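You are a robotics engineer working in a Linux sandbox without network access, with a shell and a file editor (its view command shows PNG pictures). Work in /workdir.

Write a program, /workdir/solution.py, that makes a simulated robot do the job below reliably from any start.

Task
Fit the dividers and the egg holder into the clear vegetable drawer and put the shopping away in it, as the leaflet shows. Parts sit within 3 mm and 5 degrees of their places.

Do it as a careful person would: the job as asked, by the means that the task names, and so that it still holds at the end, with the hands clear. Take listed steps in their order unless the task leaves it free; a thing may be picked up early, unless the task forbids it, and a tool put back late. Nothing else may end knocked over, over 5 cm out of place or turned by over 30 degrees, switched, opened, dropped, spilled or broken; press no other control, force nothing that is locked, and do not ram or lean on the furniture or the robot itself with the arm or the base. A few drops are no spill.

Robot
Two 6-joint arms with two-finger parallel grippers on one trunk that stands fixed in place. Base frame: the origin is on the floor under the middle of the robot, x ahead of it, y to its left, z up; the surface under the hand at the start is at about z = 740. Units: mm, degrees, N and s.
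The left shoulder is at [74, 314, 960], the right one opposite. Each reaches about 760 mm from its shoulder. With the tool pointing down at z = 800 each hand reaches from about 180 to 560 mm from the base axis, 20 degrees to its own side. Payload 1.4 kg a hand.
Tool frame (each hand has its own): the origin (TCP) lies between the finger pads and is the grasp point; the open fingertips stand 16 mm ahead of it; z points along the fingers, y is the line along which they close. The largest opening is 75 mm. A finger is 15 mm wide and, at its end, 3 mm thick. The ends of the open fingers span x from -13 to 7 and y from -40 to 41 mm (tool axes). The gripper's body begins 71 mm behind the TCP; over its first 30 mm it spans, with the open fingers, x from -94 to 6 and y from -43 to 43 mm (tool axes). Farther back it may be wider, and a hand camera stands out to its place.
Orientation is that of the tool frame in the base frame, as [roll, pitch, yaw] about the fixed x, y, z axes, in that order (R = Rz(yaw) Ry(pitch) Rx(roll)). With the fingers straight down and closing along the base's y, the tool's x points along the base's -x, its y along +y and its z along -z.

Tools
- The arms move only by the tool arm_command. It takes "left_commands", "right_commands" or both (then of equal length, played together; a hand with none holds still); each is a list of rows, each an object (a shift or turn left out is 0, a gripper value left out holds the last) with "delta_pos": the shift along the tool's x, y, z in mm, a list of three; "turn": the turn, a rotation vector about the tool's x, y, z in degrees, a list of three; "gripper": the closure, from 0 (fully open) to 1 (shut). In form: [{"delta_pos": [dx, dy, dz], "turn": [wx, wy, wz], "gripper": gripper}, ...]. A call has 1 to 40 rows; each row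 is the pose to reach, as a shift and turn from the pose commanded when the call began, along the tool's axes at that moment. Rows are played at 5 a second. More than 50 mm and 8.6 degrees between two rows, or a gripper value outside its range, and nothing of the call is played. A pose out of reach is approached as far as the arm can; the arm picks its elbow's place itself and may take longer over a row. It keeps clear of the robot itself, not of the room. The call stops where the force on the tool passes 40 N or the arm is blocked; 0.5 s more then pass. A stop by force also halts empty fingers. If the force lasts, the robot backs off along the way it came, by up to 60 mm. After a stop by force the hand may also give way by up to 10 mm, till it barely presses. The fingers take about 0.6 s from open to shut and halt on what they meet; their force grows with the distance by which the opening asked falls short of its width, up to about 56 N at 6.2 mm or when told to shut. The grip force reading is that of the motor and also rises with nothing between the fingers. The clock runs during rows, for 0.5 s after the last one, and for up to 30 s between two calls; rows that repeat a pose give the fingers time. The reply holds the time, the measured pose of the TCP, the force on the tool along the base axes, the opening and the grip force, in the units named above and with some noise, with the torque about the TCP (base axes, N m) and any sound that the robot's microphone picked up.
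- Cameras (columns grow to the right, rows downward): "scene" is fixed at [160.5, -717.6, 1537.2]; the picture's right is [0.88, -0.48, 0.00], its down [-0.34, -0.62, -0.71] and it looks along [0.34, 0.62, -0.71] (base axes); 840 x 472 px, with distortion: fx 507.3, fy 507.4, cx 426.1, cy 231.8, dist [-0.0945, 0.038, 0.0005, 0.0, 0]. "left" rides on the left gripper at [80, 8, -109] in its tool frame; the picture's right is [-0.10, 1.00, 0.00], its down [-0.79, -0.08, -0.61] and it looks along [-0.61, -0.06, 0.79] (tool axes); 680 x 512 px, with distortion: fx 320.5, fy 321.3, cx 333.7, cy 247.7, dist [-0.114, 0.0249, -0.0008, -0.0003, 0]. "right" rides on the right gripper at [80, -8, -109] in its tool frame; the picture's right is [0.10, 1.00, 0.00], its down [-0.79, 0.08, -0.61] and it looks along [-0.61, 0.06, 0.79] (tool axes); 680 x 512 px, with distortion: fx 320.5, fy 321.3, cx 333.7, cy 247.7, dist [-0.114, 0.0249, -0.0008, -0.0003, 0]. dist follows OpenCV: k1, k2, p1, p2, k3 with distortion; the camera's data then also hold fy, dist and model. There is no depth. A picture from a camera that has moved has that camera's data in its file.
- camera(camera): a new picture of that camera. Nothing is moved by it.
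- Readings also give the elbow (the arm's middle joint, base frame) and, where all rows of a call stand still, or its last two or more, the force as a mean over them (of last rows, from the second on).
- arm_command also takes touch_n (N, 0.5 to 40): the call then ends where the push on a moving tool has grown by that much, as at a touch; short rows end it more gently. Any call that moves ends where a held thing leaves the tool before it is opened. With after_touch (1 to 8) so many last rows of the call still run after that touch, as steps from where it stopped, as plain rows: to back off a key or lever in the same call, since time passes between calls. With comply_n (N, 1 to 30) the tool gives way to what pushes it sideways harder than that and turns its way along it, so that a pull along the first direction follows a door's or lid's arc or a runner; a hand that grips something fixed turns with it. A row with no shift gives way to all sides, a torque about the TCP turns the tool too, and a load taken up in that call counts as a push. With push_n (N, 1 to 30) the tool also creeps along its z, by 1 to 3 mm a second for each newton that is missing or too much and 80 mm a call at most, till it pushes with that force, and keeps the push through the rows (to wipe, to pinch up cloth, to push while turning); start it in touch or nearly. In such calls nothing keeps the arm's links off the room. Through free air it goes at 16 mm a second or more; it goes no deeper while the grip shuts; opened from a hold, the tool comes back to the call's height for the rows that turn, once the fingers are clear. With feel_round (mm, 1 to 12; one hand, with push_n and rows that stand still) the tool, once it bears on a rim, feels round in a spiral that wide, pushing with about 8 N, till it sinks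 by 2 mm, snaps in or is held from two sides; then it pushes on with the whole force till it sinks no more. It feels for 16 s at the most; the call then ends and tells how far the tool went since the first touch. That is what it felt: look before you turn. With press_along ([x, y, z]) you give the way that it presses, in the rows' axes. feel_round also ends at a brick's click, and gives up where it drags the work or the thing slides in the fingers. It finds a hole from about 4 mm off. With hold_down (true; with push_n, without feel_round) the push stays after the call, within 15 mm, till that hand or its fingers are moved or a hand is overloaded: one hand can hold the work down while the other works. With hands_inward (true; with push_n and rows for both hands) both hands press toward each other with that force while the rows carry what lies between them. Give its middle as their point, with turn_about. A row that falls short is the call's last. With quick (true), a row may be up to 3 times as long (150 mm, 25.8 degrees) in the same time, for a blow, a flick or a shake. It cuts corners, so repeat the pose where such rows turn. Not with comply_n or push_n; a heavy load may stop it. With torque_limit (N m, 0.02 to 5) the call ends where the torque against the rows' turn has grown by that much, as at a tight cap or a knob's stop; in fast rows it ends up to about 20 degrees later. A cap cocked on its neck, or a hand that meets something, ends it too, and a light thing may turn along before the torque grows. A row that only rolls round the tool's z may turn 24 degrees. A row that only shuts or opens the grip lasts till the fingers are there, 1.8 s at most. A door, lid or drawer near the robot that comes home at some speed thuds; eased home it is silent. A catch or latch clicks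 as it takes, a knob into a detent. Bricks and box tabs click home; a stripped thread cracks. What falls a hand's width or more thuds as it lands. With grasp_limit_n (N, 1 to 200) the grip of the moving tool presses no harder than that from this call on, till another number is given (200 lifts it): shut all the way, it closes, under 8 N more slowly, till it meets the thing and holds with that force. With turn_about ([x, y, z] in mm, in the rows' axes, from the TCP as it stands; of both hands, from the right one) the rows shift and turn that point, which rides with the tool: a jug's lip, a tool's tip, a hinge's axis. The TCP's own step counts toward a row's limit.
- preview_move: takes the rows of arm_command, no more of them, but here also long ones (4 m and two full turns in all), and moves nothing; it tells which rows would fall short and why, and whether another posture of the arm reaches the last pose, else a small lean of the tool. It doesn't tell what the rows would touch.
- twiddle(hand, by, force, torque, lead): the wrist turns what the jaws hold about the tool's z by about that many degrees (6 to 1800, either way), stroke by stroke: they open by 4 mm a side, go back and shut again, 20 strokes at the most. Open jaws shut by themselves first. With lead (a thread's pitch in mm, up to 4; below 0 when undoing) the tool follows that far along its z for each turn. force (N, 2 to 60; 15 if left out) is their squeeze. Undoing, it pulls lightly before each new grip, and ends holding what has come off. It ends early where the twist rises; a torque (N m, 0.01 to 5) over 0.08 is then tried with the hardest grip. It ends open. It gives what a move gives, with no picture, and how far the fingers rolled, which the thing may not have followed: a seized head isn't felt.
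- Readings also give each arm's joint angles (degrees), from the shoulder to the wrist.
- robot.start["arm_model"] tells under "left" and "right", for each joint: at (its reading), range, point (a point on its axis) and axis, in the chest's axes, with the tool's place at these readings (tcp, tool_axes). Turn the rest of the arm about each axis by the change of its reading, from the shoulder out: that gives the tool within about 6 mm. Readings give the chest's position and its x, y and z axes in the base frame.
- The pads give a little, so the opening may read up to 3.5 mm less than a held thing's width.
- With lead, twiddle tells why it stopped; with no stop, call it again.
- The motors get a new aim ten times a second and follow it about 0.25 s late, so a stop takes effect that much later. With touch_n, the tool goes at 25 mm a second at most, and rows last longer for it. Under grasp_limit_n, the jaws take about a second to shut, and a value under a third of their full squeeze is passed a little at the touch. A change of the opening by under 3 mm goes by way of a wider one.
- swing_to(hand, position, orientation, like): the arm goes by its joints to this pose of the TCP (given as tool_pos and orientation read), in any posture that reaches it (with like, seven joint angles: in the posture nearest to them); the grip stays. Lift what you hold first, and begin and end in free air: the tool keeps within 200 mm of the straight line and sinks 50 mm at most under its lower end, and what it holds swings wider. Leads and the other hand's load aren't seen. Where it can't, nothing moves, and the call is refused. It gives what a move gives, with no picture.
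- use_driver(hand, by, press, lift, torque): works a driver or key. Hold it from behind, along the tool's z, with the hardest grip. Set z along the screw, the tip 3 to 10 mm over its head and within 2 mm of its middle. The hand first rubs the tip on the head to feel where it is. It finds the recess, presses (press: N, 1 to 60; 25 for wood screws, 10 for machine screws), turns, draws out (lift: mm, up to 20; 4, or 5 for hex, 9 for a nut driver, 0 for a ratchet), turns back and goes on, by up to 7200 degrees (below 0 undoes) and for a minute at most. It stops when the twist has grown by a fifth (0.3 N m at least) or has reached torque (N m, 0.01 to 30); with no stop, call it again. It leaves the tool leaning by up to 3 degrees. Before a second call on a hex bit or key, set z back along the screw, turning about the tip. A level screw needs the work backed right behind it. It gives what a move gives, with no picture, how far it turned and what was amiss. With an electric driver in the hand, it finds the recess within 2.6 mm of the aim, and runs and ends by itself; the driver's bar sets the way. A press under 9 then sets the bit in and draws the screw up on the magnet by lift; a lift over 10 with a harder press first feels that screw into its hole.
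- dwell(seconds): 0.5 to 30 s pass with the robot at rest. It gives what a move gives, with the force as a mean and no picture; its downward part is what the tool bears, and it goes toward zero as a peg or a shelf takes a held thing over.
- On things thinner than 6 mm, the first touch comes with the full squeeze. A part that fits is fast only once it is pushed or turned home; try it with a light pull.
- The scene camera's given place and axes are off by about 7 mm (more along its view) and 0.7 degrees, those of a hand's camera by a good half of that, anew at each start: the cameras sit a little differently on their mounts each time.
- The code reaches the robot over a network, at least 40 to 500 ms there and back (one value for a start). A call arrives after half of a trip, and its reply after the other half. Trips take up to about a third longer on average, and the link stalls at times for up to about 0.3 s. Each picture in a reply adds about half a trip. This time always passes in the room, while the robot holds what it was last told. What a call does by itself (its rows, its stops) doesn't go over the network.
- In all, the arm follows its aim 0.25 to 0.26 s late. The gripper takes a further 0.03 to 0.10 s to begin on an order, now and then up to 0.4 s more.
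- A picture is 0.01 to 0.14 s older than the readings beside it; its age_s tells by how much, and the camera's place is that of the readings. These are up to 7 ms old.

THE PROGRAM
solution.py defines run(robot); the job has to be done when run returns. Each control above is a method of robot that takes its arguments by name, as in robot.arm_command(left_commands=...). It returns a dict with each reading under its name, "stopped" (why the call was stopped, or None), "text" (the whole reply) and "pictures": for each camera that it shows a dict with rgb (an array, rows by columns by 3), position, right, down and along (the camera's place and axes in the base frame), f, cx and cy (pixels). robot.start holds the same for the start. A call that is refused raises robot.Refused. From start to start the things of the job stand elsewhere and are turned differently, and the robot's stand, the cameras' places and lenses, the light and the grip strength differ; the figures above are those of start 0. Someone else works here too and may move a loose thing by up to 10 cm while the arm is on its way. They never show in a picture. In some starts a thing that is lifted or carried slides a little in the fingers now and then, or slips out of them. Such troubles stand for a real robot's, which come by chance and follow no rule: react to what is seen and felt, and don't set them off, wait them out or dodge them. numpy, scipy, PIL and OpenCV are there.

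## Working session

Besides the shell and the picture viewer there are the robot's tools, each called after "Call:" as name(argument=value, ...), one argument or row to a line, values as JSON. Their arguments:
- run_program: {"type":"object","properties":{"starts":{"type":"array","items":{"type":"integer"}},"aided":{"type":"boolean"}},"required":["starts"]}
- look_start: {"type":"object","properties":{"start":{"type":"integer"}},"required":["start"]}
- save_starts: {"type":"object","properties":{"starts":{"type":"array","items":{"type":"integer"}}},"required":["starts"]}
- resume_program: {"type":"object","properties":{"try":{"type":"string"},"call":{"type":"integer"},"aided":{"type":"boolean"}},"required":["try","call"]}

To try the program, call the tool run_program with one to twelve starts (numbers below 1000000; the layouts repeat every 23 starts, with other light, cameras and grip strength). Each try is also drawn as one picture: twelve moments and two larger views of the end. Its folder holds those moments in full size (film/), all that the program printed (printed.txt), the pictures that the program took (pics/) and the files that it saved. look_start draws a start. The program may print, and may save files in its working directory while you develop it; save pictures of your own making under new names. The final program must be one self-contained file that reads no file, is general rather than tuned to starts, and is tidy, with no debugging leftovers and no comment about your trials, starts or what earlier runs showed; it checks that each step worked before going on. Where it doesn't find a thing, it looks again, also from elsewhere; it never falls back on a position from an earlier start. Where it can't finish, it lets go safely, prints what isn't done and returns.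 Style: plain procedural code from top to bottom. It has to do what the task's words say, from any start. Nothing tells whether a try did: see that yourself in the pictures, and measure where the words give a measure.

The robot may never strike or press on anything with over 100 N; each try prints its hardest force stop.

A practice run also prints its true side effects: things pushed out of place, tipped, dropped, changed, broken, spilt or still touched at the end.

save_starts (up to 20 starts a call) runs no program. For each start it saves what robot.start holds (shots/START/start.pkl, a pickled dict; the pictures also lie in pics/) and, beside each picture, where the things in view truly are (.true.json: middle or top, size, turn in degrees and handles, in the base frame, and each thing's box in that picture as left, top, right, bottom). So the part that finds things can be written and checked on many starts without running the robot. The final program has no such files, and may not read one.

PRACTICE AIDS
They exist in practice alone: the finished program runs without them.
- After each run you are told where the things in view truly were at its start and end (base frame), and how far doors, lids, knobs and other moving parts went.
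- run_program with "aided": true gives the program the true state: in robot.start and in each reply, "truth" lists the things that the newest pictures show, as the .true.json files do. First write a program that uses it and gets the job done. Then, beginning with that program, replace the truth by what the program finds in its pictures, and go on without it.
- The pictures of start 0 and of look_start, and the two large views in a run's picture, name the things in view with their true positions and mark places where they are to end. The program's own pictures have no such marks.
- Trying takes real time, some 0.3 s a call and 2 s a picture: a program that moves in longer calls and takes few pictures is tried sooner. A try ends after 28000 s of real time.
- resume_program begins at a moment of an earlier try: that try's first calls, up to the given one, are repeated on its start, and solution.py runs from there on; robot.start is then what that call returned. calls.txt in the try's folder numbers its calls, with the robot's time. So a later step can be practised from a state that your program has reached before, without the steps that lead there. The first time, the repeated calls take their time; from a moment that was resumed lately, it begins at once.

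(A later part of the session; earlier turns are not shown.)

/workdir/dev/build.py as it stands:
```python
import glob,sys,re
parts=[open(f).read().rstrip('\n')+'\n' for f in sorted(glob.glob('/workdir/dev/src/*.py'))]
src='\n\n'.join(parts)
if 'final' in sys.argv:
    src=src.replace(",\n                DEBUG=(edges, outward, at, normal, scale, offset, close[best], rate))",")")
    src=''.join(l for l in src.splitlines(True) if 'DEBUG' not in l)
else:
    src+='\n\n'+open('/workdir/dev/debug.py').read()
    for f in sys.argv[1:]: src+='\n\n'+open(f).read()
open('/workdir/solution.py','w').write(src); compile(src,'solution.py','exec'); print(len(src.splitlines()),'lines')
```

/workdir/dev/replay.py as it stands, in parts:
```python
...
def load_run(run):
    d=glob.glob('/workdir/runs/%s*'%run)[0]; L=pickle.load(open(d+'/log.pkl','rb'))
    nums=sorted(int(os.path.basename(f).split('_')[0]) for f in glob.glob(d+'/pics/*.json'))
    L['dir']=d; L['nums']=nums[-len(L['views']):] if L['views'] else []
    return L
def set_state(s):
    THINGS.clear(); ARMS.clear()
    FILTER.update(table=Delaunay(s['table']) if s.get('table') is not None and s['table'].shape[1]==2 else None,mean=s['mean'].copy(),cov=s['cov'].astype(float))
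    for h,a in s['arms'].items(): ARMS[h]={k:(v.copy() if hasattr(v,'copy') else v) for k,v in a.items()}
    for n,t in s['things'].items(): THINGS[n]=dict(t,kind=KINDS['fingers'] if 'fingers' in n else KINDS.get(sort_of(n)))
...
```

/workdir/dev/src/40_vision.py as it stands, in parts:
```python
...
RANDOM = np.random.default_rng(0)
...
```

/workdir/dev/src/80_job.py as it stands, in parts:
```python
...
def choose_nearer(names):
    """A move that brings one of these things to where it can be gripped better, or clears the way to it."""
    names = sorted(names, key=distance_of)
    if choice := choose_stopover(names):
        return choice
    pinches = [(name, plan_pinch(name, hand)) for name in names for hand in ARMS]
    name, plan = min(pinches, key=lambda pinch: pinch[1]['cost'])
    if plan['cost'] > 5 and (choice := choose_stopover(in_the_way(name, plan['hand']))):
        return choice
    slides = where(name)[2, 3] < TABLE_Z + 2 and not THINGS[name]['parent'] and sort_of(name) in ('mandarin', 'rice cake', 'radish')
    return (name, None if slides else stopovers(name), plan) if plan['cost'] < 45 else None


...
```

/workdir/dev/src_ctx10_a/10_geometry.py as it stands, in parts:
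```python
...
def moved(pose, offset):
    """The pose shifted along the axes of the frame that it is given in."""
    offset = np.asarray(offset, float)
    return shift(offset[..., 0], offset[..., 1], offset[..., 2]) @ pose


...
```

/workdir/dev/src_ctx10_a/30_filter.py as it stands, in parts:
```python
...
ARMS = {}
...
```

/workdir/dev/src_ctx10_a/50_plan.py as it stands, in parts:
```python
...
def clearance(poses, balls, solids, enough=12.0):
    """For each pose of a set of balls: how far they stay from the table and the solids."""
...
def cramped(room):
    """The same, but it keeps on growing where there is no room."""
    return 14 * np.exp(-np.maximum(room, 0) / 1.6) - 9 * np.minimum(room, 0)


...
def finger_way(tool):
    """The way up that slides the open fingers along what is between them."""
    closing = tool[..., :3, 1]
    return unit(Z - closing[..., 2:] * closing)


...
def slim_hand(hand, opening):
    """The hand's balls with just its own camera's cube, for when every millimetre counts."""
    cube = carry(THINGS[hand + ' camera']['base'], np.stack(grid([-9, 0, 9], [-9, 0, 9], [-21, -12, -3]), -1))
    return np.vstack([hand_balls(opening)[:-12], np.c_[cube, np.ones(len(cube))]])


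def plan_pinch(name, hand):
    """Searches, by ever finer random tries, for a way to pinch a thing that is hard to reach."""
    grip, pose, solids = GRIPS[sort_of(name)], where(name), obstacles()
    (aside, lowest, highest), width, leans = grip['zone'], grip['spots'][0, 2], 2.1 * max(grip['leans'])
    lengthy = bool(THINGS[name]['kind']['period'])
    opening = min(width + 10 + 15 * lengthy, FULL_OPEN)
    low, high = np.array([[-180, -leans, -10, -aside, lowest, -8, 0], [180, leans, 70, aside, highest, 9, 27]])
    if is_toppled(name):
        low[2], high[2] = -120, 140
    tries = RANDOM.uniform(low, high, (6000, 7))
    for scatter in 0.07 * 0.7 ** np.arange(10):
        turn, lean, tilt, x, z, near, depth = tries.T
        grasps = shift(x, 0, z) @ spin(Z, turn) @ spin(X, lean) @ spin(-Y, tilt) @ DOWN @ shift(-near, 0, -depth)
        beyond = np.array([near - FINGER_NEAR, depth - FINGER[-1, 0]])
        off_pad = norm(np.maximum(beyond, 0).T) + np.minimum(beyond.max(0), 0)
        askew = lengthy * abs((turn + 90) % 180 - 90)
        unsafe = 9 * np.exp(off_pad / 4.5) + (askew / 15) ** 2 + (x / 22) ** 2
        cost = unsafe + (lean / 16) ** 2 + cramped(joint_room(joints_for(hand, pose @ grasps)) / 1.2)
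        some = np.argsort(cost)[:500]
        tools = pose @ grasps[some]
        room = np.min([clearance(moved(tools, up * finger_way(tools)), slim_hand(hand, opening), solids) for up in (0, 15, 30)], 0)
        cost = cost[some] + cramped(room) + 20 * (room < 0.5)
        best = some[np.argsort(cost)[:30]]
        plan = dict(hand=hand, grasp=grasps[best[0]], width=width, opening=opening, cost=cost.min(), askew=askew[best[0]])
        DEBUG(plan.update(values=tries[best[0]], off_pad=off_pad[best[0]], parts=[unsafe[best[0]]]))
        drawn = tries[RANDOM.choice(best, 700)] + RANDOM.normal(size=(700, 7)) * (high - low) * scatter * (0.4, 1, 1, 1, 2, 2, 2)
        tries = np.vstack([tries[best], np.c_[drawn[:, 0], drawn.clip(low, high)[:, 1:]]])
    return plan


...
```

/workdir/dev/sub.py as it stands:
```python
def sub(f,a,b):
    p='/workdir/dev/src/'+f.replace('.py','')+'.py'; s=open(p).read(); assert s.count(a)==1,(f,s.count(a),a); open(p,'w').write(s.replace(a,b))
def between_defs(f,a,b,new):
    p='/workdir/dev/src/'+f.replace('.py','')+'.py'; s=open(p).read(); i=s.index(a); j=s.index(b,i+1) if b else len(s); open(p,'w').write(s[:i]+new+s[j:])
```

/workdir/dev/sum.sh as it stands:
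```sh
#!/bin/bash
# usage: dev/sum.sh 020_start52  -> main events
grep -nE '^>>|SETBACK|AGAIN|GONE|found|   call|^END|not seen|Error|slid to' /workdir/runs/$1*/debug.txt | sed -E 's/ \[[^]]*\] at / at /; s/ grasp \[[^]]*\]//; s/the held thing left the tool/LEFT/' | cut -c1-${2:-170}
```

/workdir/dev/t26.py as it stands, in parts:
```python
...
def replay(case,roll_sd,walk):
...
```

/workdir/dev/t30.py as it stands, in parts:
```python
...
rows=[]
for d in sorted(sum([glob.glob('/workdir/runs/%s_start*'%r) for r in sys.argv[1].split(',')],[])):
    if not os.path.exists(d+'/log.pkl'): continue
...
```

View /workdir/view/a.png

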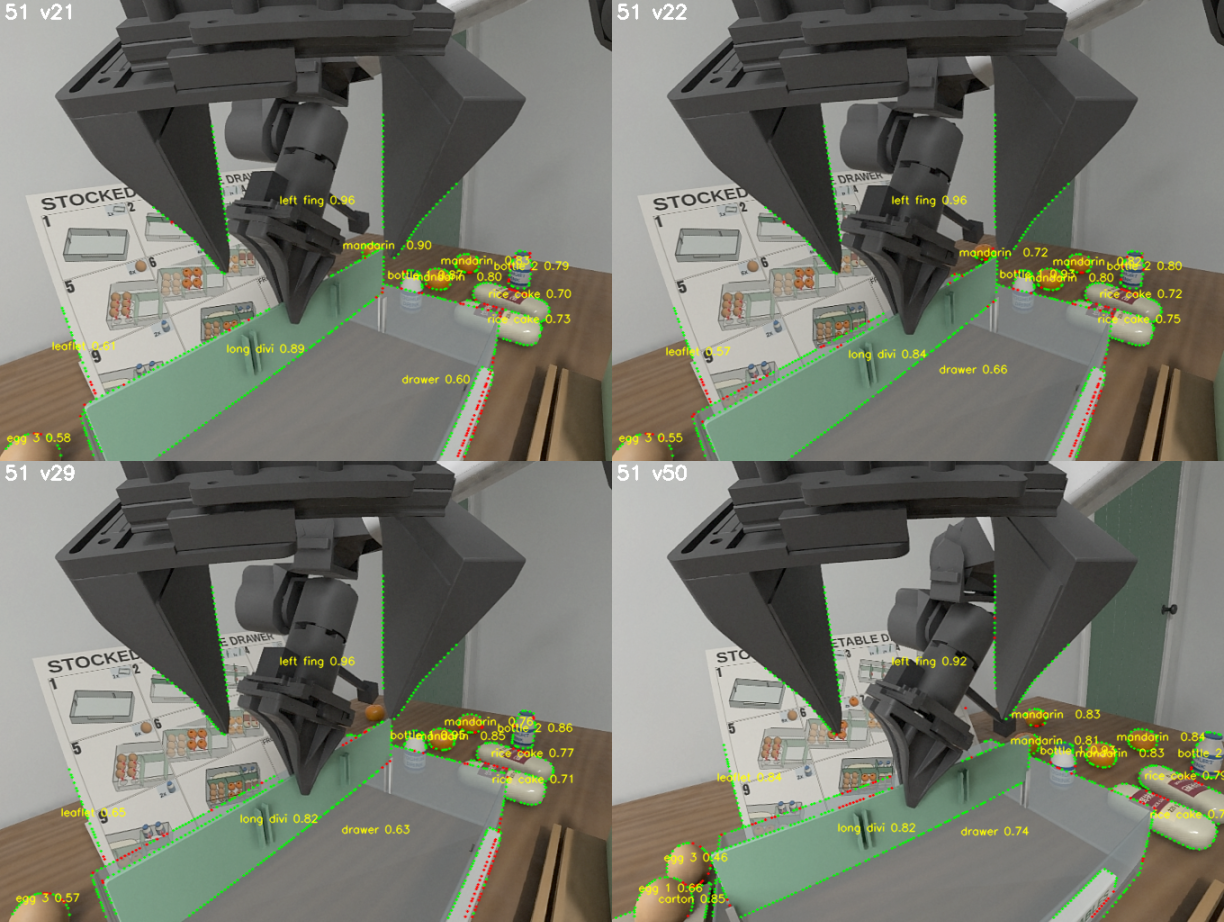

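```bash
cd /workdir; cat > dev/ends.py <<'EOF'
# python3 dev/ends.py RUN -> view/a.png: last review pictures (left-hand and right-hand) of each start
import sys,glob,cv2,os,numpy as np
ims=[]
for d in sorted(glob.glob('/workdir/runs/%s_start*'%sys.argv[1])):
    fs=sorted(f for f in glob.glob(d+'/pics/*') if f.endswith('g'))
    r=[f for f in fs if 'right' in f][-int(sys.argv[2]) if len(sys.argv)>2 else -1]
    im=cv2.imread(r)[130:]; im=cv2.resize(im,None,fx=.8,fy=.8,interpolation=cv2.INTER_AREA); cv2.putText(im,d.split('start')[1],(5,20),0,.7,(255,255,0),2); ims.append(im)
while len(ims)%3: ims.append(0*ims[0])
cv2.imwrite('/workdir/view/a.png',np.vstack([np.hstack(ims[i:i+3]) for i in range(0,len(ims),3)]))
EOF
python3 dev/ends.py 029; grep -h '^END' runs/029_start*/debug.txt | python3 -c "
import sys
for l in sys.stdin:
    d=eval(l[l.index('} {')+2:]); print({k[:3]+k[-1]:[round(x) for x in v] for k,v in d.items() if k[:3] in ('ric','rad','bot')})"; sed -n '/>> egg 2/,/>> egg [13456]/p' runs/029_start139/debug.txt | cut -c1-200 | head -50
```

```text
{'rad1': [87, 72, 4, -89, 10], 'ric1': [-40, -100, 4, -178, 0], 'ric2': [-41, -153, 4, 180, 0], 'bot1': [87, -93, 4, 20, 0], 'bot2': [85, -146, 3, -70, 0]}
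{'rad1': [103, 74, 7, -90, 40], 'ric1': [-38, -159, 4, 1, 0], 'ric2': [-37, -98, 4, -180, 0], 'bot1': [81, -94, 4, 20, 0], 'bot2': [80, -148, 4, 10, 0]}
{'rad1': [82, 67, 4, -90, 2], 'ric1': [-37, -154, 4, 180, 0], 'ric2': [-37, -94, 4, 1, 0], 'bot1': [81, -147, 3, 20, 0], 'bot2': [86, -92, 4, 30, 0]}
{'rad1': [81, 67, 4, -90, 3], 'ric1': [-39, -92, 4, 0, 0], 'ric2': [-38, -152, 4, 180, 0], 'bot1': [80, -147, 4, 0, 0], 'bot2': [82, -93, 4, 40, 0]}
{'rad1': [84, 69, 4, -90, 0], 'ric1': [-40, -92, 4, 0, 0], 'ric2': [-38, -153, 3, 180, 0], 'bot1': [84, -93, 3, 0, 0], 'bot2': [81, -148, 3, 80, 0]}
{'rad1': [79, 68, 4, -90, 2], 'ric1': [-38, -91, 4, 180, 0], 'ric2': [-38, -152, 4, 0, 0], 'bot1': [81, -148, 3, 10, 0], 'bot2': [83, -94, 4, 40, 0]}
{'rad1': [80, 70, 4, -90, 0], 'ric1': [-38, -153, 3, 180, 0], 'ric2': [-37, -94, 4, 0, 0], 'bot1': [82, -94, 3, 20, 0], 'bot2': [82, -148, 3, 30, 0]}
{'rad1': [76, 67, 5, -90, 5], 'ric1': [-37, -91, 4, 0, 0], 'ric2': [-38, -154, 4, 179, 0], 'bot1': [82, -92, 3, 10, 0], 'bot2': [80, -147, 3, 60, 0]}
{'rad1': [92, 67, 4, -90, 2], 'ric1': [-38, -93, 4, 179, 0], 'ric2': [-38, -153, 4, 180, 0], 'bot1': [87, -94, 3, 40, 0], 'bot2': [86, -148, 3, 20, 0]}
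>> egg 2 to stopover left cost 41.4 [1.2] at [648. -34.] grasp [-8.91 -0.   29.82] tilt 58 call 35 view 16 PINCH [ 0.09  0.6  58.39  0.   30.8  -5.5   7.08] off pad -8.9
  strays {'leaflet': np.float64(0.37)}
  v16 l: drar=0.58/1.2/65
  v17 l: 
  v18 l: 
   pinch is off by [-38.24  -7.66  -6.17   0.53  -4.92  -1.83] before [-38.24  -7.66  -6.17   0.53  -4.92  -1.83]
   at grasp, miss [-38.24  -7.66  -6.17   0.53  -4.92  -1.83] opening 53.0
SETBACK the fingers met something on their way to the egg 2
  strays {'drawer': np.float64(0.58)}
  v19 r: 
  v20 r: 
egg 2 0.48(650,-30,740,0,t0) 0.41(664,-3,737,-139,t24) 0.41(647,-42,742,80,t31) 0.40(656,-29,748,103,t69) 0.39(648,-34,749,59,t65)
  found egg 2 [652.61 -31.84 740.35] tilt 3 was [648.26 -34.29 765.  ]
>> egg 2 to stopover right cost 36.6 [1.5] at [653. -32.] grasp [-6.12 -0.18 36.16] tilt 39 call 51 view 21 PINCH [ 0.29  1.65 39.16  0.   31.   -1.48  7.87] off pad -8.0
  v21 r: drar=0.67/0.6/75
  v22 r: drar=0.63/1.6/68
  v23 r: 
   pinch is off by [-11.02   2.2   -3.48  -0.13  -1.6    0.17] before [-11.02   2.2   -3.48  -0.13  -1.6    0.17]
   at grasp, miss [-11.02   2.2   -3.48  -0.13  -1.6    0.17] opening 53.0
SETBACK the fingers met something on their way to the egg 2
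  v24 r: 
  v25 r: 
egg 2 0.56(650,-30,740,0,t0) 0.49(659,-27,738,-179,t13) 0.44(636,-47,760,41,t86) 0.41(633,-52,756,39,t65) 0.41(644,-55,749,79,t47)
  found egg 2 [651.91 -33.43 740.19] tilt 4 was [652.61 -32.22 765.  ]
>> egg 2 to stopover right cost 37.0 [1.9] at [652. -33.] grasp [-5.24 -0.34 36.81] tilt 38 call 64 view 26 PINCH [ 0.28  3.06 37.94  0.   30.95 -0.52  7.85] off pad -7.0
  v26 r: drar=0.65/2.3/75
  v27 r: drar=0.65/2.2/69
  v28 r: 
   pinch is off by [-9.55  0.9  -3.28 -0.22 -1.2   0.07] before [-9.55  0.9  -3.28 -0.22 -1.2   0.07]
   at grasp, miss [-9.55  0.9  -3.28 -0.22 -1.2   0.07] opening 53.0
SETBACK the fingers met something on their way to the egg 2
  v29 r: 
  v30 r: 
egg 2 0.55(655,-30,740,0,t0) 0.52(660,-26,737,160,t12) 0.51(661,-26,739,-102,t16) 0.47(645,-40,740,40,t12) 0.42(643,-54,749,79,t49)
  found egg 2 [653.38 -31.67 739.52] tilt 4 was [651.43 -33.84 765.  ]
>> egg 2 to stopover right cost 7.6 [3.9] at [653. -32.] grasp [-3.19 -4.84 41.94] tilt 38 call 77 view 31 PINCH [14.44 19.55 32.87  0.   30.99  2.7  12.09] off pad -3.8
  v31 r: drar=0.84/2.6/84
  v32 r: drar=0.65/0.6/76
  v33 r: 
   pinch is off by [ 0.31 -0.25 -0.4  -0.04 -0.05  0.06] before [ 0.31 -0.25 -0.4  -0.04 -0.05  0.06]
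   at grasp, miss [ 0.31 -0.25 -0.4  -0.04 -0.05  0.06] opening 53.0
   gripped 42.4 miss [ 1.96 -1.9   0.46  0.05  0.39  0.18]
  strays {'egg 2': np.float64(0.5)}
  v34 r: drar=0.73/1.0/108 egg2=0.67/2.8/36
   slid [ 3.27  0.34 -6.11 -0.28  3.18  0.  ] doubt [1.73 0.71 0.68 1.56 5.33 2.04] cost 14.1 ['right'] True
  v35 r: drar=0.75/1.6/103 egg2=0.59/1.6/36
   slid [ 0.91  0.14 -1.   -0.05 -2.39 -0.03] doubt [1.75 0.7  0.5  1.42 4.59 1.79] cost 14.1 ['right'] True
  v36 r: drar=0.75/1.5/97 egg2=0.57/1.4/37
   stage 22 off [-0.53 -0.88 -0.65 -0.53 -0.98 -0.66] doubt [1.45 0.65 0.46 1.25 3.85 1.54] True
   at release, miss [-0.96  1.04  0.6  -0.09  0.21 -0.31]
```

View /workdir/view/a.png

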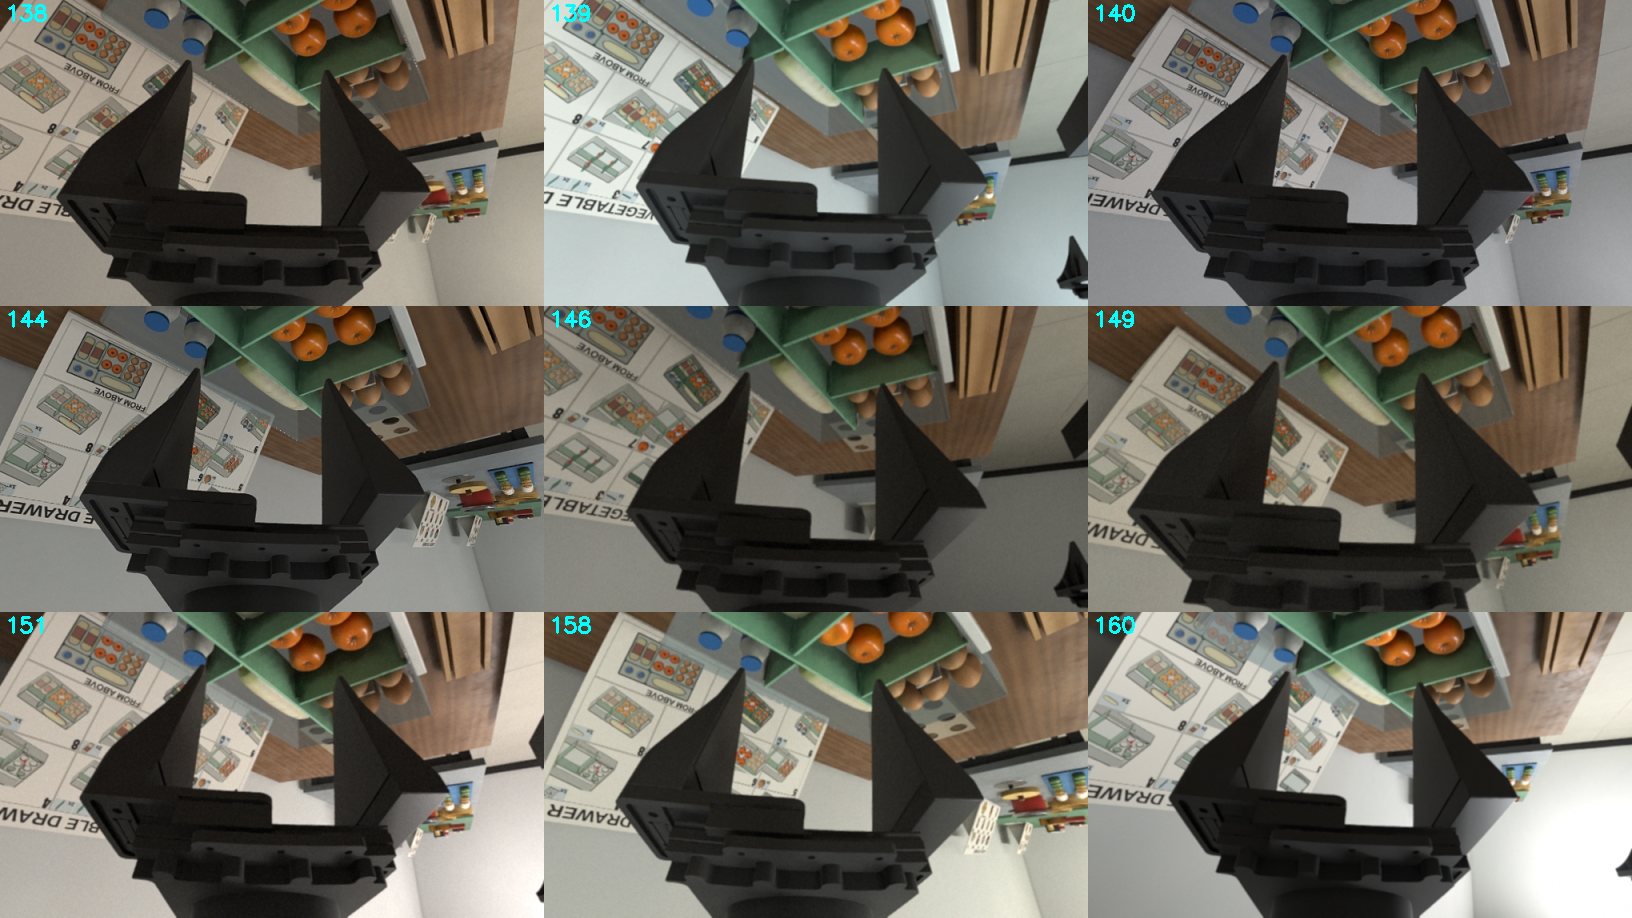

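```bash
cd /workdir; sed -i 's/cv2.imread(r)\[130:\]/cv2.imread(r)[:300]/' dev/ends.py; grep -h PINCH runs/02[3-9]_start*/debug.txt | sed -E 's/ at \[.*PINCH/ /' | awk '{print}' | cut -c1-150 | sort -t't' -k1,1 | awk '{for(i=1;i<=NF;i++) if($i=="cost") print $(i+1), $0}' | sort -rn | head -24 | cut -c1-150
cat > dev/t32.py <<'EOF'
exec(open('/workdir/dev/replay.py').read().split("if __name__")[0])
import time
L=load_run(sys.argv[1]); name=sys.argv[3]
for k in map(int,sys.argv[2].split(',')):
    set_state(L['views'][k]['state'])
    for h in ARMS:
        t=time.time(); ps=[plan_pinch(name,h) for _ in range(6)]
        print(k,h,np.round([p['cost'] for p in ps],1),min(ps,key=lambda p:p['cost'])['values'],'%.1fs'%((time.time()-t)/6))
EOF
python3 dev/t32.py 029_start139 16,21,31 'egg 2'
```

```text
41.4 >> egg 2 to stopover left cost 41.4 [1.2]  [ 0.09  0.6  58.39  0.   30.8  -5.5   7.08] off pad -8.9
37.0 >> egg 2 to stopover right cost 37.0 [1.9]  [ 0.28  3.06 37.94  0.   30.95 -0.52  7.85] off pad -7.0
36.6 >> egg 2 to stopover right cost 36.6 [1.5]  [ 0.29  1.65 39.16  0.   31.   -1.48  7.87] off pad -8.0
15.8 >> mandarin 4 to None right cost 15.8 [7.9]  [-40.14  29.4   57.47   0.    19.     7.47  18.89] off pad 3.0
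14.6 >> mandarin 4 to None right cost 14.6 [6.9]  [-38.73  29.4   57.53   0.    18.77   7.22  18.32] off pad 2.4
13.6 >> mandarin 3 to None right cost 13.6 [8.]  [ 11.34 -25.61  60.4    0.    18.7    5.99  15.47] off pad -0.5
13.1 >> mandarin 3 to None right cost 13.1 [7.7]  [ 11.17 -25.47  60.5    0.    19.     5.69  15.31] off pad -0.7
13.0 >> mandarin 3 to None right cost 13.0 [7.7]  [ 10.83 -25.18  60.55   0.    19.     5.7   15.29] off pad -0.7
11.5 >> mandarin 3 to None right cost 11.5 [7.2]  [  3.41 -22.96  60.23   0.    18.6    5.49  15.01] off pad -1.0
11.5 >> mandarin 3 to None right cost 11.5 [6.7]  [  2.42 -23.76  60.17   0.    19.     5.19  14.6 ] off pad -1.3
11.2 >> mandarin 2 to None right cost 11.2 [6.7]  [ -3.72 -23.06  64.77   0.    18.98   5.14  14.68] off pad -1.3
10.8 >> mandarin 4 to None right cost 10.8 [6.3]  [  2.38 -23.17  60.46   0.    19.     4.86  14.41] off pad -1.6
10.5 >> mandarin 2 to None right cost 10.5 [6.1]  [ -0.06 -21.91  59.56   0.    18.74   4.68  14.23] off pad -1.8
9.9 >> mandarin 2 to None right cost 9.9 [4.8]  [  6.98 -24.59  56.75   0.    19.     7.11  16.6 ] off pad 0.9
9.8 >> mandarin 4 to None right cost 9.8 [6.2]  [ 22.39 -20.09  59.57   0.    18.06   4.8   14.3 ] off pad -1.7
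9.1 >> rice cake 1 to None right cost 9.1 [7.8]  [-151.      0.     58.37   26.89   22.33    0.65   10.28] off pad -5.7
8.9 >> mandarin 4 to None right cost 8.9 [5.4]  [ 22.23 -20.25  59.58   0.    19.     4.14  13.71] off pad -2.3
8.8 >> mandarin 3 to None right cost 8.8 [4.2]  [ 29.66 -25.47  56.96   0.    18.81   6.54  16.22] off pad 0.2
8.5 >> mandarin 4 to None right cost 8.5 [4.4]  [  4.02 -22.65  54.28   0.    18.75   6.76  16.35] off pad 0.4
7.6 >> egg 2 to stopover right cost 7.6 [3.9]  [14.44 19.55 32.87  0.   30.99  2.7  12.09] off pad -3.8
7.2 >> rice cake 1 to None right cost 7.2 [6.1]  [-152.84    0.     57.11   23.26   24.     -3.75    8.39] off pad -7.6
6.2 >> egg 2 to stopover left cost 6.2 [2.1]  [ 23.   -27.79  30.84   0.    26.6   -0.17   9.36] off pad -6.6
4.8 >> egg 2 to stopover left cost 4.8 [2.]  [ 19.11 -18.41  37.93   0.    29.12   3.31  12.67] off pad -3.2
4.3 >> egg 2 to stopover right cost 4.3 [2.3]  [ 9.47 13.07 35.87  0.   30.94  3.95 13.27] off pad -2.6
16 left [41.6 41.2 41.7 41.  41.8 41.7] [ 0.13 -1.2  58.47  0.   30.62 -7.77  5.66] 1.3s
16 right [41.5 41.2 41.5  7.4 39.9  7.3] [15.62 19.43 35.88  0.   31.    1.48 10.42] 1.4s
21 left [41.2 41.1 42.1 40.9 43.2 41.4] [ 0.34  0.6  56.84  0.   30.22 -3.51  5.64] 1.4s
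21 right [43.1 33.8 41.9 41.3 34.  41.3] [ 0.19  5.32 38.63  0.   30.63  0.68 10.01] 1.4s
31 left [41.8 41.8 42.  42.  41.7 41. ] [ 0.49 -0.27 54.86  0.   30.91 -3.92  6.01] 1.4s
31 right [40.1 40.2 37.1  8.9 33.1 41.2] [14.37 19.41 32.62  0.   29.31  2.22 11.67] 1.3s
```

```bash
cd /workdir; cat > /tmp/e2.py <<'EOF'
exec(open('/workdir/dev/sub.py').read())
sub('50_plan','''    tries = RANDOM.uniform(low, high, (6000, 7))
''','''    tries = RANDOM.uniform(low, high, (30000, 7))
''')
sub('50_plan','''        some = np.argsort(cost)[:500]
        tools = pose @ grasps[some]
        room = np.min([clearance(moved(tools, up * finger_way(tools)), slim_hand(hand, opening), solids) for up in (0, 15, 30)], 0)
        cost = cost[some] + cramped(room) + 20 * (room < 0.5)
''','''        some = np.argsort(cost)[:max(500, len(tries) // 10)]
        tools, balls = pose @ grasps[some], slim_hand(hand, opening)
        room = np.array([clearance(moved(tools, up * finger_way(tools)), balls, solids) for up in (0, 6, 15, 30)])
        cost = cost[some] + cramped(room.min(0)) + 20 * (room < 0.5).sum(0)
''')
sub('80_job',"if plan['cost'] < 45 else None","if plan['cost'] < 30 else None")
EOF
python3 /tmp/e2.py; python3 dev/t32.py 029_start139 16,21,31 'egg 2'; grep -H PINCH runs/02[3-9]_start*/debug.txt | grep -v 029_start139 | sed -E 's/runs.(.*).debug.txt:>> (.*) to .* cost ([0-9.]*) .* view ([0-9]*) .*/\3 \1 \4 \2/' | sort -rn | head -22
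```

```text
16 left [14.1 14.2 14.1 14.  14.7 14.2] [-24.78 -26.76  42.8    0.    31.     5.52  15.06] 2.7s
16 right [7.3 7.2 7.3 7.3 7.2 7.6] [15.75 19.99 35.79  0.   30.96  1.87 11.39] 2.6s
21 left [13.1 13.2 13.4 13.  13.  13.4] [-22.56 -26.36  39.89   0.    31.     5.2   14.58] 2.5s
21 right [7.5 7.4 7.4 7.4 7.5 7.5] [14.9  19.9  34.33  0.   30.85  2.16 11.57] 2.5s
31 left [13.8 13.7 13.6 13.9 13.8 13.5] [-21.62 -26.67  38.62   0.    31.     5.15  14.71] 2.5s
31 right [7.8 7.8 7.7 7.6 7.7 7.6] [14.59 19.8  32.92  0.   30.88  2.6  12.08] 2.6s
15.8 023_start89 124 mandarin 4
14.6 023_start89 120 mandarin 4
13.6 024_start112 30 mandarin 3
13.1 024_start135 30 mandarin 3
13.0 029_start158 150 mandarin 3
11.5 029_start144 124 mandarin 3
11.5 024_start105 32 mandarin 3
11.2 024_start98 31 mandarin 2
10.8 029_start151 136 mandarin 4
10.5 024_start121 32 mandarin 2
9.9 023_start75 117 mandarin 2
9.8 024_start114 36 mandarin 4
9.1 025_start97 118 rice cake 1
8.9 029_start160 123 mandarin 4
8.8 023_start91 137 mandarin 3
8.5 023_start82 120 mandarin 4
7.2 025_start97 123 rice cake 1
6.2 029_start140 22 egg 2
4.8 023_start71 16 egg 2
4.3 023_start70 16 egg 2
2.8 025_start97 128 rice cake 1
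```

```bash
cd /workdir; cat > dev/t33.py <<'EOF'
exec(open('/workdir/dev/replay.py').read().split("if __name__")[0])
import resource
for run,k,name,old in [('029_start158',150,'mandarin 3',13.0),('029_start144',124,'mandarin 3',11.5),('029_start151',136,'mandarin 4',10.8),('025_start97',118,'rice cake 1',9.1),('029_start160',123,'mandarin 4',8.9),('029_start140',22,'egg 2',6.2),('023_start89',124,'mandarin 4',15.8)]:
    L=load_run(run); set_state(L['views'][k]['state']); del L
    print(run,name,old,[np.round([plan_pinch(name,h)['cost'] for _ in range(3)],1).tolist() for h in ARMS])
print(resource.getrusage(0).ru_maxrss/1024)
EOF
python3 dev/t33.py; for r in 160 146 149 144 158; do echo == $r; bash dev/sum.sh 029_start$r 150 | grep -B1 -A3 -E "SETBACK|AGAIN out" | cut -c1-150 | head -24; done
```

```text
029_start158 mandarin 3 13.0 [[757.3, 757.3, 757.3], [13.0, 13.0, 13.0]]
029_start144 mandarin 3 11.5 [[757.3, 757.4, 757.4], [11.1, 11.1, 11.1]]
029_start151 mandarin 4 10.8 [[757.3, 757.3, 757.3], [10.8, 11.3, 10.8]]
025_start97 rice cake 1 9.1 [[756.9, 756.9, 756.9], [8.6, 8.5, 8.6]]
029_start160 mandarin 4 8.9 [[757.3, 757.3, 757.3], [9.5, 9.3, 9.7]]
029_start140 egg 2 6.2 [[6.0, 5.9, 6.0], [124.0, 122.8, 123.5]]
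023_start89 mandarin 4 15.8 [[757.3, 757.3, 757.3], [19.6, 19.6, 19.7]]
166.578125
== 160
273:>> mandarin 2 to drawer left cost 7.2 at [490.  18.] tilt 31 call 311 view 116
284:AGAIN out of reach for the left arm
292:>> mandarin 4 to None right cost 8.9 at [ 800. -261.] tilt 62 call 333 view 123 PINCH [ 22.23 -20.25  59.58   0.    19.     4.14  13.71] off pad -
299:   slid to [ 650.02 -309.3   739.65] opening 49.1
303:  found mandarin 4 [ 645.01 -310.61  740.18] tilt 0 was [ 650.02 -309.3   765.  ]
== 146
297:  GONE rice cake 2
298:SETBACK the rice cake 2 is not where it was
303:  found rice cake 2 [ 506.82 -524.14  739.84] tilt 0 was [ 486.24 -439.8   765.  ]
304:>> rice cake 2 to drawer right cost 2.9 at [ 507. -524.] tilt 10 call 353 view 127
316:>> rice cake 1 to drawer right cost 8.1 at [ 355. -247.] tilt 10 call 370 view 132
321:   call 379 t 971.7 stopped in row 9 (right hand): LEFT; the commanded pose is now the measured one []
322:SETBACK the right arm stopped: stopped in row 9 (right hand): LEFT; the commanded pose is now the measured one
327:  found rice cake 1 [ 357.74 -249.63  739.92] tilt 0 was [ 358.82 -243.19  765.  ]
328:>> rice cake 1 to drawer right cost 8.0 at [ 358. -250.] tilt 5 call 384 view 136
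342:>> radish 1 to drawer left cost 13.1 at [316. 400.] tilt 5 call 402 view 142
--
373:   call 446 t 1143.9 stopped in row 6 (right hand): LEFT; the commanded pose is now the measured one []
374:SETBACK the right arm stopped: stopped in row 6 (right hand): LEFT; the commanded pose is now the measured one
378:  found bottle 2 [ 317.26 -375.59  738.77] tilt 1 was [ 331.96 -376.7   765.  ]
379:>> bottle 2 to drawer right cost 2.7 at [ 317. -376.] tilt 30 call 453 view 157
399:END {} {'long divider': [42.2, 0.8, 3.6, 90.0, 0.1], 'short divider': [80.8, -50.7, 1.1, -0.1, 0.2], 'cross divider 1': [-38.5, -62.5, 3.3, 0.4, 0
== 149
282:  GONE rice cake 2
283:SETBACK the rice cake 2 is not where it was
287:  found rice cake 2 [ 358.59 -629.46  739.97] tilt 0 was [ 353.97 -563.44  765.  ]
288:>> rice cake 2 to drawer right cost 2.9 at [ 359. -629.] tilt 10 call 323 view 120
300:>> rice cake 1 to drawer right cost 9.2 at [ 353. -353.] tilt 0 call 340 view 125
== 144
203:   call 236 t 577.3 stopped in row 11 (right hand): LEFT; the commanded pose is now the measured one []
204:SETBACK the right arm stopped: stopped in row 11 (right hand): LEFT; the commanded pose is now the measured one
208:  found egg 3 [464.26 136.11 764.34] tilt 93 was [467.61 123.23 765.  ]
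209:>> egg 3 to egg holder left cost 14.4 at [464. 136.] tilt 50 call 243 view 88
222:>> mandarin 2 to drawer right cost 2.9 at [ 634. -653.] tilt 50 call 261 view 93
== 158
69:AGAIN there is no room to put the long divider down
70:SETBACK there is no room to put the long divider down
89:>> long divider to drawer left cost 16.3 at [ 359. -178.] tilt 55 call 77 view 35
112:>> short divider to drawer right cost 0.5 at [ 317. -179.] tilt 35 call 100 view 46
131:>> cross divider 1 to drawer right cost 0.1 at [310. -44.] tilt 10 call 123 view 55
--
369:   call 430 t 1110.1 stopped in row 14 (right hand): LEFT; the commanded pose is now the measured one []
370:SETBACK the right arm stopped: stopped in row 14 (right hand): LEFT; the commanded pose is now the measured one
376:  found mandarin 3 [ 498.04 -284.4   742.49] tilt 0 was [ 585.74 -311.07  765.  ]
377:>> mandarin 3 to drawer right cost 4.8 at [ 498. -284.] tilt 15 call 439 view 161
389:>> rice cake 2 to drawer right cost 2.9 at [ 374. -593.] tilt 10 call 456 view 166
```

```bash
cd /workdir; python3 dev/build.py final; cat > dev/lint.py <<'EOF'
import ast,re
src=open('/workdir/solution.py').read(); tree=ast.parse(src)
names=[n.id for n in ast.walk(tree) if isinstance(n,ast.Name) and isinstance(n.ctx,ast.Load)]
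for f in tree.body:
    if isinstance(f,(ast.FunctionDef,ast.ClassDef)):
        if f.name not in names and f.name!='run': print('unused def',f.name)
        if isinstance(f,ast.FunctionDef):
            loads={n.id for n in ast.walk(f) if isinstance(n,ast.Name) and isinstance(n.ctx,ast.Load)}
            st={n.id for n in ast.walk(f) if isinstance(n,ast.Name) and isinstance(n.ctx,ast.Store)}|{a.arg for a in f.args.args}
            if st-loads-{'_'}: print(f.name,'unused',st-loads-{'_'})
    elif isinstance(f,ast.Assign):
        for n in ast.walk(f):
            if isinstance(n,ast.Name) and isinstance(n.ctx,ast.Store) and n.id not in names: print('unused const',n.id)
    elif isinstance(f,(ast.Import,ast.ImportFrom)):
        for a in f.names:
            if (a.asname or a.name) not in names: print('unused import',a.name)
import collections
print('long lines',collections.Counter(min(len(l)//10*10,160) for l in src.splitlines() if len(l)>=120))
print([w for w in ('DEBUG','_LOG','open(','pickle','truth','OFFLINE') if w in src])
EOF
python3 dev/lint.py; cat dev/src/10_geometry.py
```

```text
2468 lines
track_all unused {'fits'}
bring_over unused {'cost'}
long lines Counter({120: 36, 130: 13, 140: 1, 150: 1})
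[]
"""Fits the dividers and the egg holder into the vegetable drawer and puts the shopping away.

One Kalman filter holds the pose of every thing and the errors of the arms' readings; it is fed
with the outlines that the cameras see. Grasps are searched for against a model of the room, and
every step is checked with a picture. Units: mm, degrees, N. Poses are 4 x 4 matrices.
"""
import cv2
import numpy as np
from scipy.spatial import Delaunay
from scipy.spatial.transform import Rotation

# ---------------------------------------------------------------- poses

X, Y, Z = np.eye(3)


def shift(x=0.0, y=0.0, z=0.0):
    """Translation; arrays give a stack of poses."""
    x, y, z = np.broadcast_arrays(x, y, z)
    pose = np.tile(np.eye(4), x.shape + (1, 1))
    pose[..., :3, 3] = np.stack([x, y, z], -1)
    return pose


def spin(axis, degrees):
    """Rotation about an axis; an array of angles gives a stack of poses."""
    angle = np.radians(degrees)[..., None, None]
    k = cross_matrix(axis)
    pose = np.tile(np.eye(4), angle.shape[:-2] + (1, 1))
    pose[..., :3, :3] += np.sin(angle) * k + (1 - np.cos(angle)) * (k @ k)
    return pose


def cross_matrix(v):
    return np.array([[0, -v[2], v[1]], [v[2], 0, -v[0]], [-v[1], v[0], 0]])


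def inverse(pose):
    return np.linalg.inv(pose)


def carry(pose, points):
    """Points (n x 3) moved by a pose, or by each pose of a stack."""
    return points @ np.swapaxes(pose[..., :3, :3], -1, -2) + pose[..., None, :3, 3]


def moved(pose, offset):
    """The pose shifted along the axes of the frame that it is given in."""
    offset = np.asarray(offset, float)
    return shift(offset[..., 0], offset[..., 1], offset[..., 2]) @ pose


def from_six(six):
    """Pose from a shift and a rotation vector."""
    pose = shift(*six[:3])
    pose[:3, :3] = Rotation.from_rotvec(six[3:], degrees=True).as_matrix()
    return pose


def to_six(pose):
    turn = Rotation.from_matrix(pose[..., :3, :3]).as_rotvec(degrees=True)
    return np.concatenate([pose[..., :3, 3], turn], -1)


def adjoint(pose):
    """Maps a small shift and turn along the pose's own axes to a twist about the base origin."""
    axes = pose[:3, :3]
    turn = np.radians(axes)
    return np.block([[axes, cross_matrix(pose[:3, 3]) @ turn], [np.zeros((3, 3)), turn]])


def norm(v):
    return np.sqrt(np.einsum('...i,...i', v, v))


def unit(v):
    return v / (norm(v)[..., None] + 1e-12)


def heading(pose):
    return np.degrees(np.arctan2(pose[..., 1, 0], pose[..., 0, 0]))


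def slant(pose):
    """Angle between the pose's z axis and the vertical."""
    return np.degrees(np.arccos(np.clip(pose[..., 2, 2], -1, 1)))


def grid(*axes):
    """Every combination of the values, as one flat array for each axis."""
    return [a.ravel().astype(float) for a in np.meshgrid(*axes, indexing='ij')]


def span(low, high, step):
    return np.linspace(low, high, int(np.ceil(abs(high - low) / step)) + 1)


# ---------------------------------------------------------------- the arms

SIDE = {'left': 1, 'right': -1}
OTHER = {'left': 'right', 'right': 'left'}
JOINT_LOW = np.array([-148, -88, 2, -88, 2, -118.0])
JOINT_HIGH = np.array([173, 118, 175, 88, 178, 118.0])
SHOULDER = {hand: np.array([60.0, 300 * side, 960]) for hand, side in SIDE.items()}
UPPER_ARM, FOREARM = 264.0, np.hypot(245, 60)
ELBOW_BEND = np.degrees(np.arctan2(60, 245))
DOWN = spin(Y, 180.0)
FLANGE = shift(-44, 0, -166.3) @ DOWN
FULL_OPEN = 75.0


def pointing(azimuth, tilt, roll=0.0):
    """Tool pointing down, rolled about itself, then tilted toward the azimuth."""
    return spin(Z, azimuth) @ spin(-Y, tilt) @ spin(Z, roll) @ DOWN


def arm_links(hand, q):
    """The frames of the six joints and of the tool, and each joint's axis in its own frame."""
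    side = SIDE[hand]
    axes = [-side * Z, Y, Y, Y, side * X, side * Z]
    offsets = [SHOULDER[hand], (20, 0, 0), (0, 0, UPPER_ARM), (245, 0, 60), (0, 0, -74), (0, 0, 0)]
    angles = q - np.array([0, 0, 90, 90, 90, 0])
    links = [np.eye(4)]
    for k in range(6):
        links.append(links[-1] @ shift(*offsets[k]) @ spin(axes[k], angles[..., k]))
    return links[1:] + [links[-1] @ FLANGE], axes


def forward(hand, q):
    return arm_links(hand, q)[0][-1]


def backward(hand, tool):
    """Joint angles, elbow up, for a tool pose or a stack of them; NaN where the arm is too short."""
    side = SIDE[hand]
    wrist = tool @ inverse(FLANGE)
    arm = wrist[..., :3, 3] - SHOULDER[hand]
    swing = np.degrees(np.arctan2(arm[..., 1], arm[..., 0]))
    turn = spin(Z, -swing) @ wrist
    pitch = np.arctan2(turn[..., 0, 2], turn[..., 2, 2])
    sideways = -np.arcsin(np.clip(turn[..., 1, 2], -1, 1))
    roll = np.arctan2(turn[..., 1, 0], turn[..., 1, 1])
    out = np.hypot(arm[..., 0], arm[..., 1]) - 20 + 74 * np.sin(pitch)
    up = arm[..., 2] + 74 * np.cos(pitch)
    cosine = (out ** 2 + up ** 2 - UPPER_ARM ** 2 - FOREARM ** 2) / (2 * UPPER_ARM * FOREARM)
    bend = np.arccos(np.where(abs(cosine) < 1, cosine, np.nan))
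    lift = np.arctan2(out, up) - np.arctan2(FOREARM * np.sin(bend), UPPER_ARM + FOREARM * np.cos(bend))
    lift, elbow, pitch = np.degrees(lift), np.degrees(bend) + ELBOW_BEND, np.degrees(pitch)
    return np.stack([-side * swing, lift, elbow, pitch - lift - elbow + 180,
                     90 + side * np.degrees(sideways), side * np.degrees(roll)], -1)


def joint_room(q):
    """Degrees left to the nearest joint limit or to the stretched elbow; negative out of reach."""
    room = np.minimum(q - JOINT_LOW, JOINT_HIGH - q).min(-1)
    return np.nan_to_num(np.minimum(room, (q[..., 2] - ELBOW_BEND - 6) / 2), nan=-99)


def gravity_torque(hand, q, load):
    """Rough torque (N m) that the arm's own weight and a load (kg) put on each joint."""
    links, axes = arm_links(hand, q)
    at = [link[..., :3, 3] for link in links]
    masses = [(1, 1.2, (at[1] + at[2]) / 2), (2, 1.0, (at[2] + at[3]) / 2), (3, 0.45, (at[3] + at[4]) / 2),
              (4, 0.4, at[4]), (5, 0.6, at[4] - 70 * links[5][..., :3, 2]), (5, load, at[6])]
    torque = []
    for k in range(6):
        lever = sum(mass * (centre - at[k]) for link, mass, centre in masses if link >= k)
        torque.append((np.cross(lever, -9.81e-3 * Z) * (links[k][..., :3, :3] @ axes[k])).sum(-1))
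    return np.stack(torque, -1)
```

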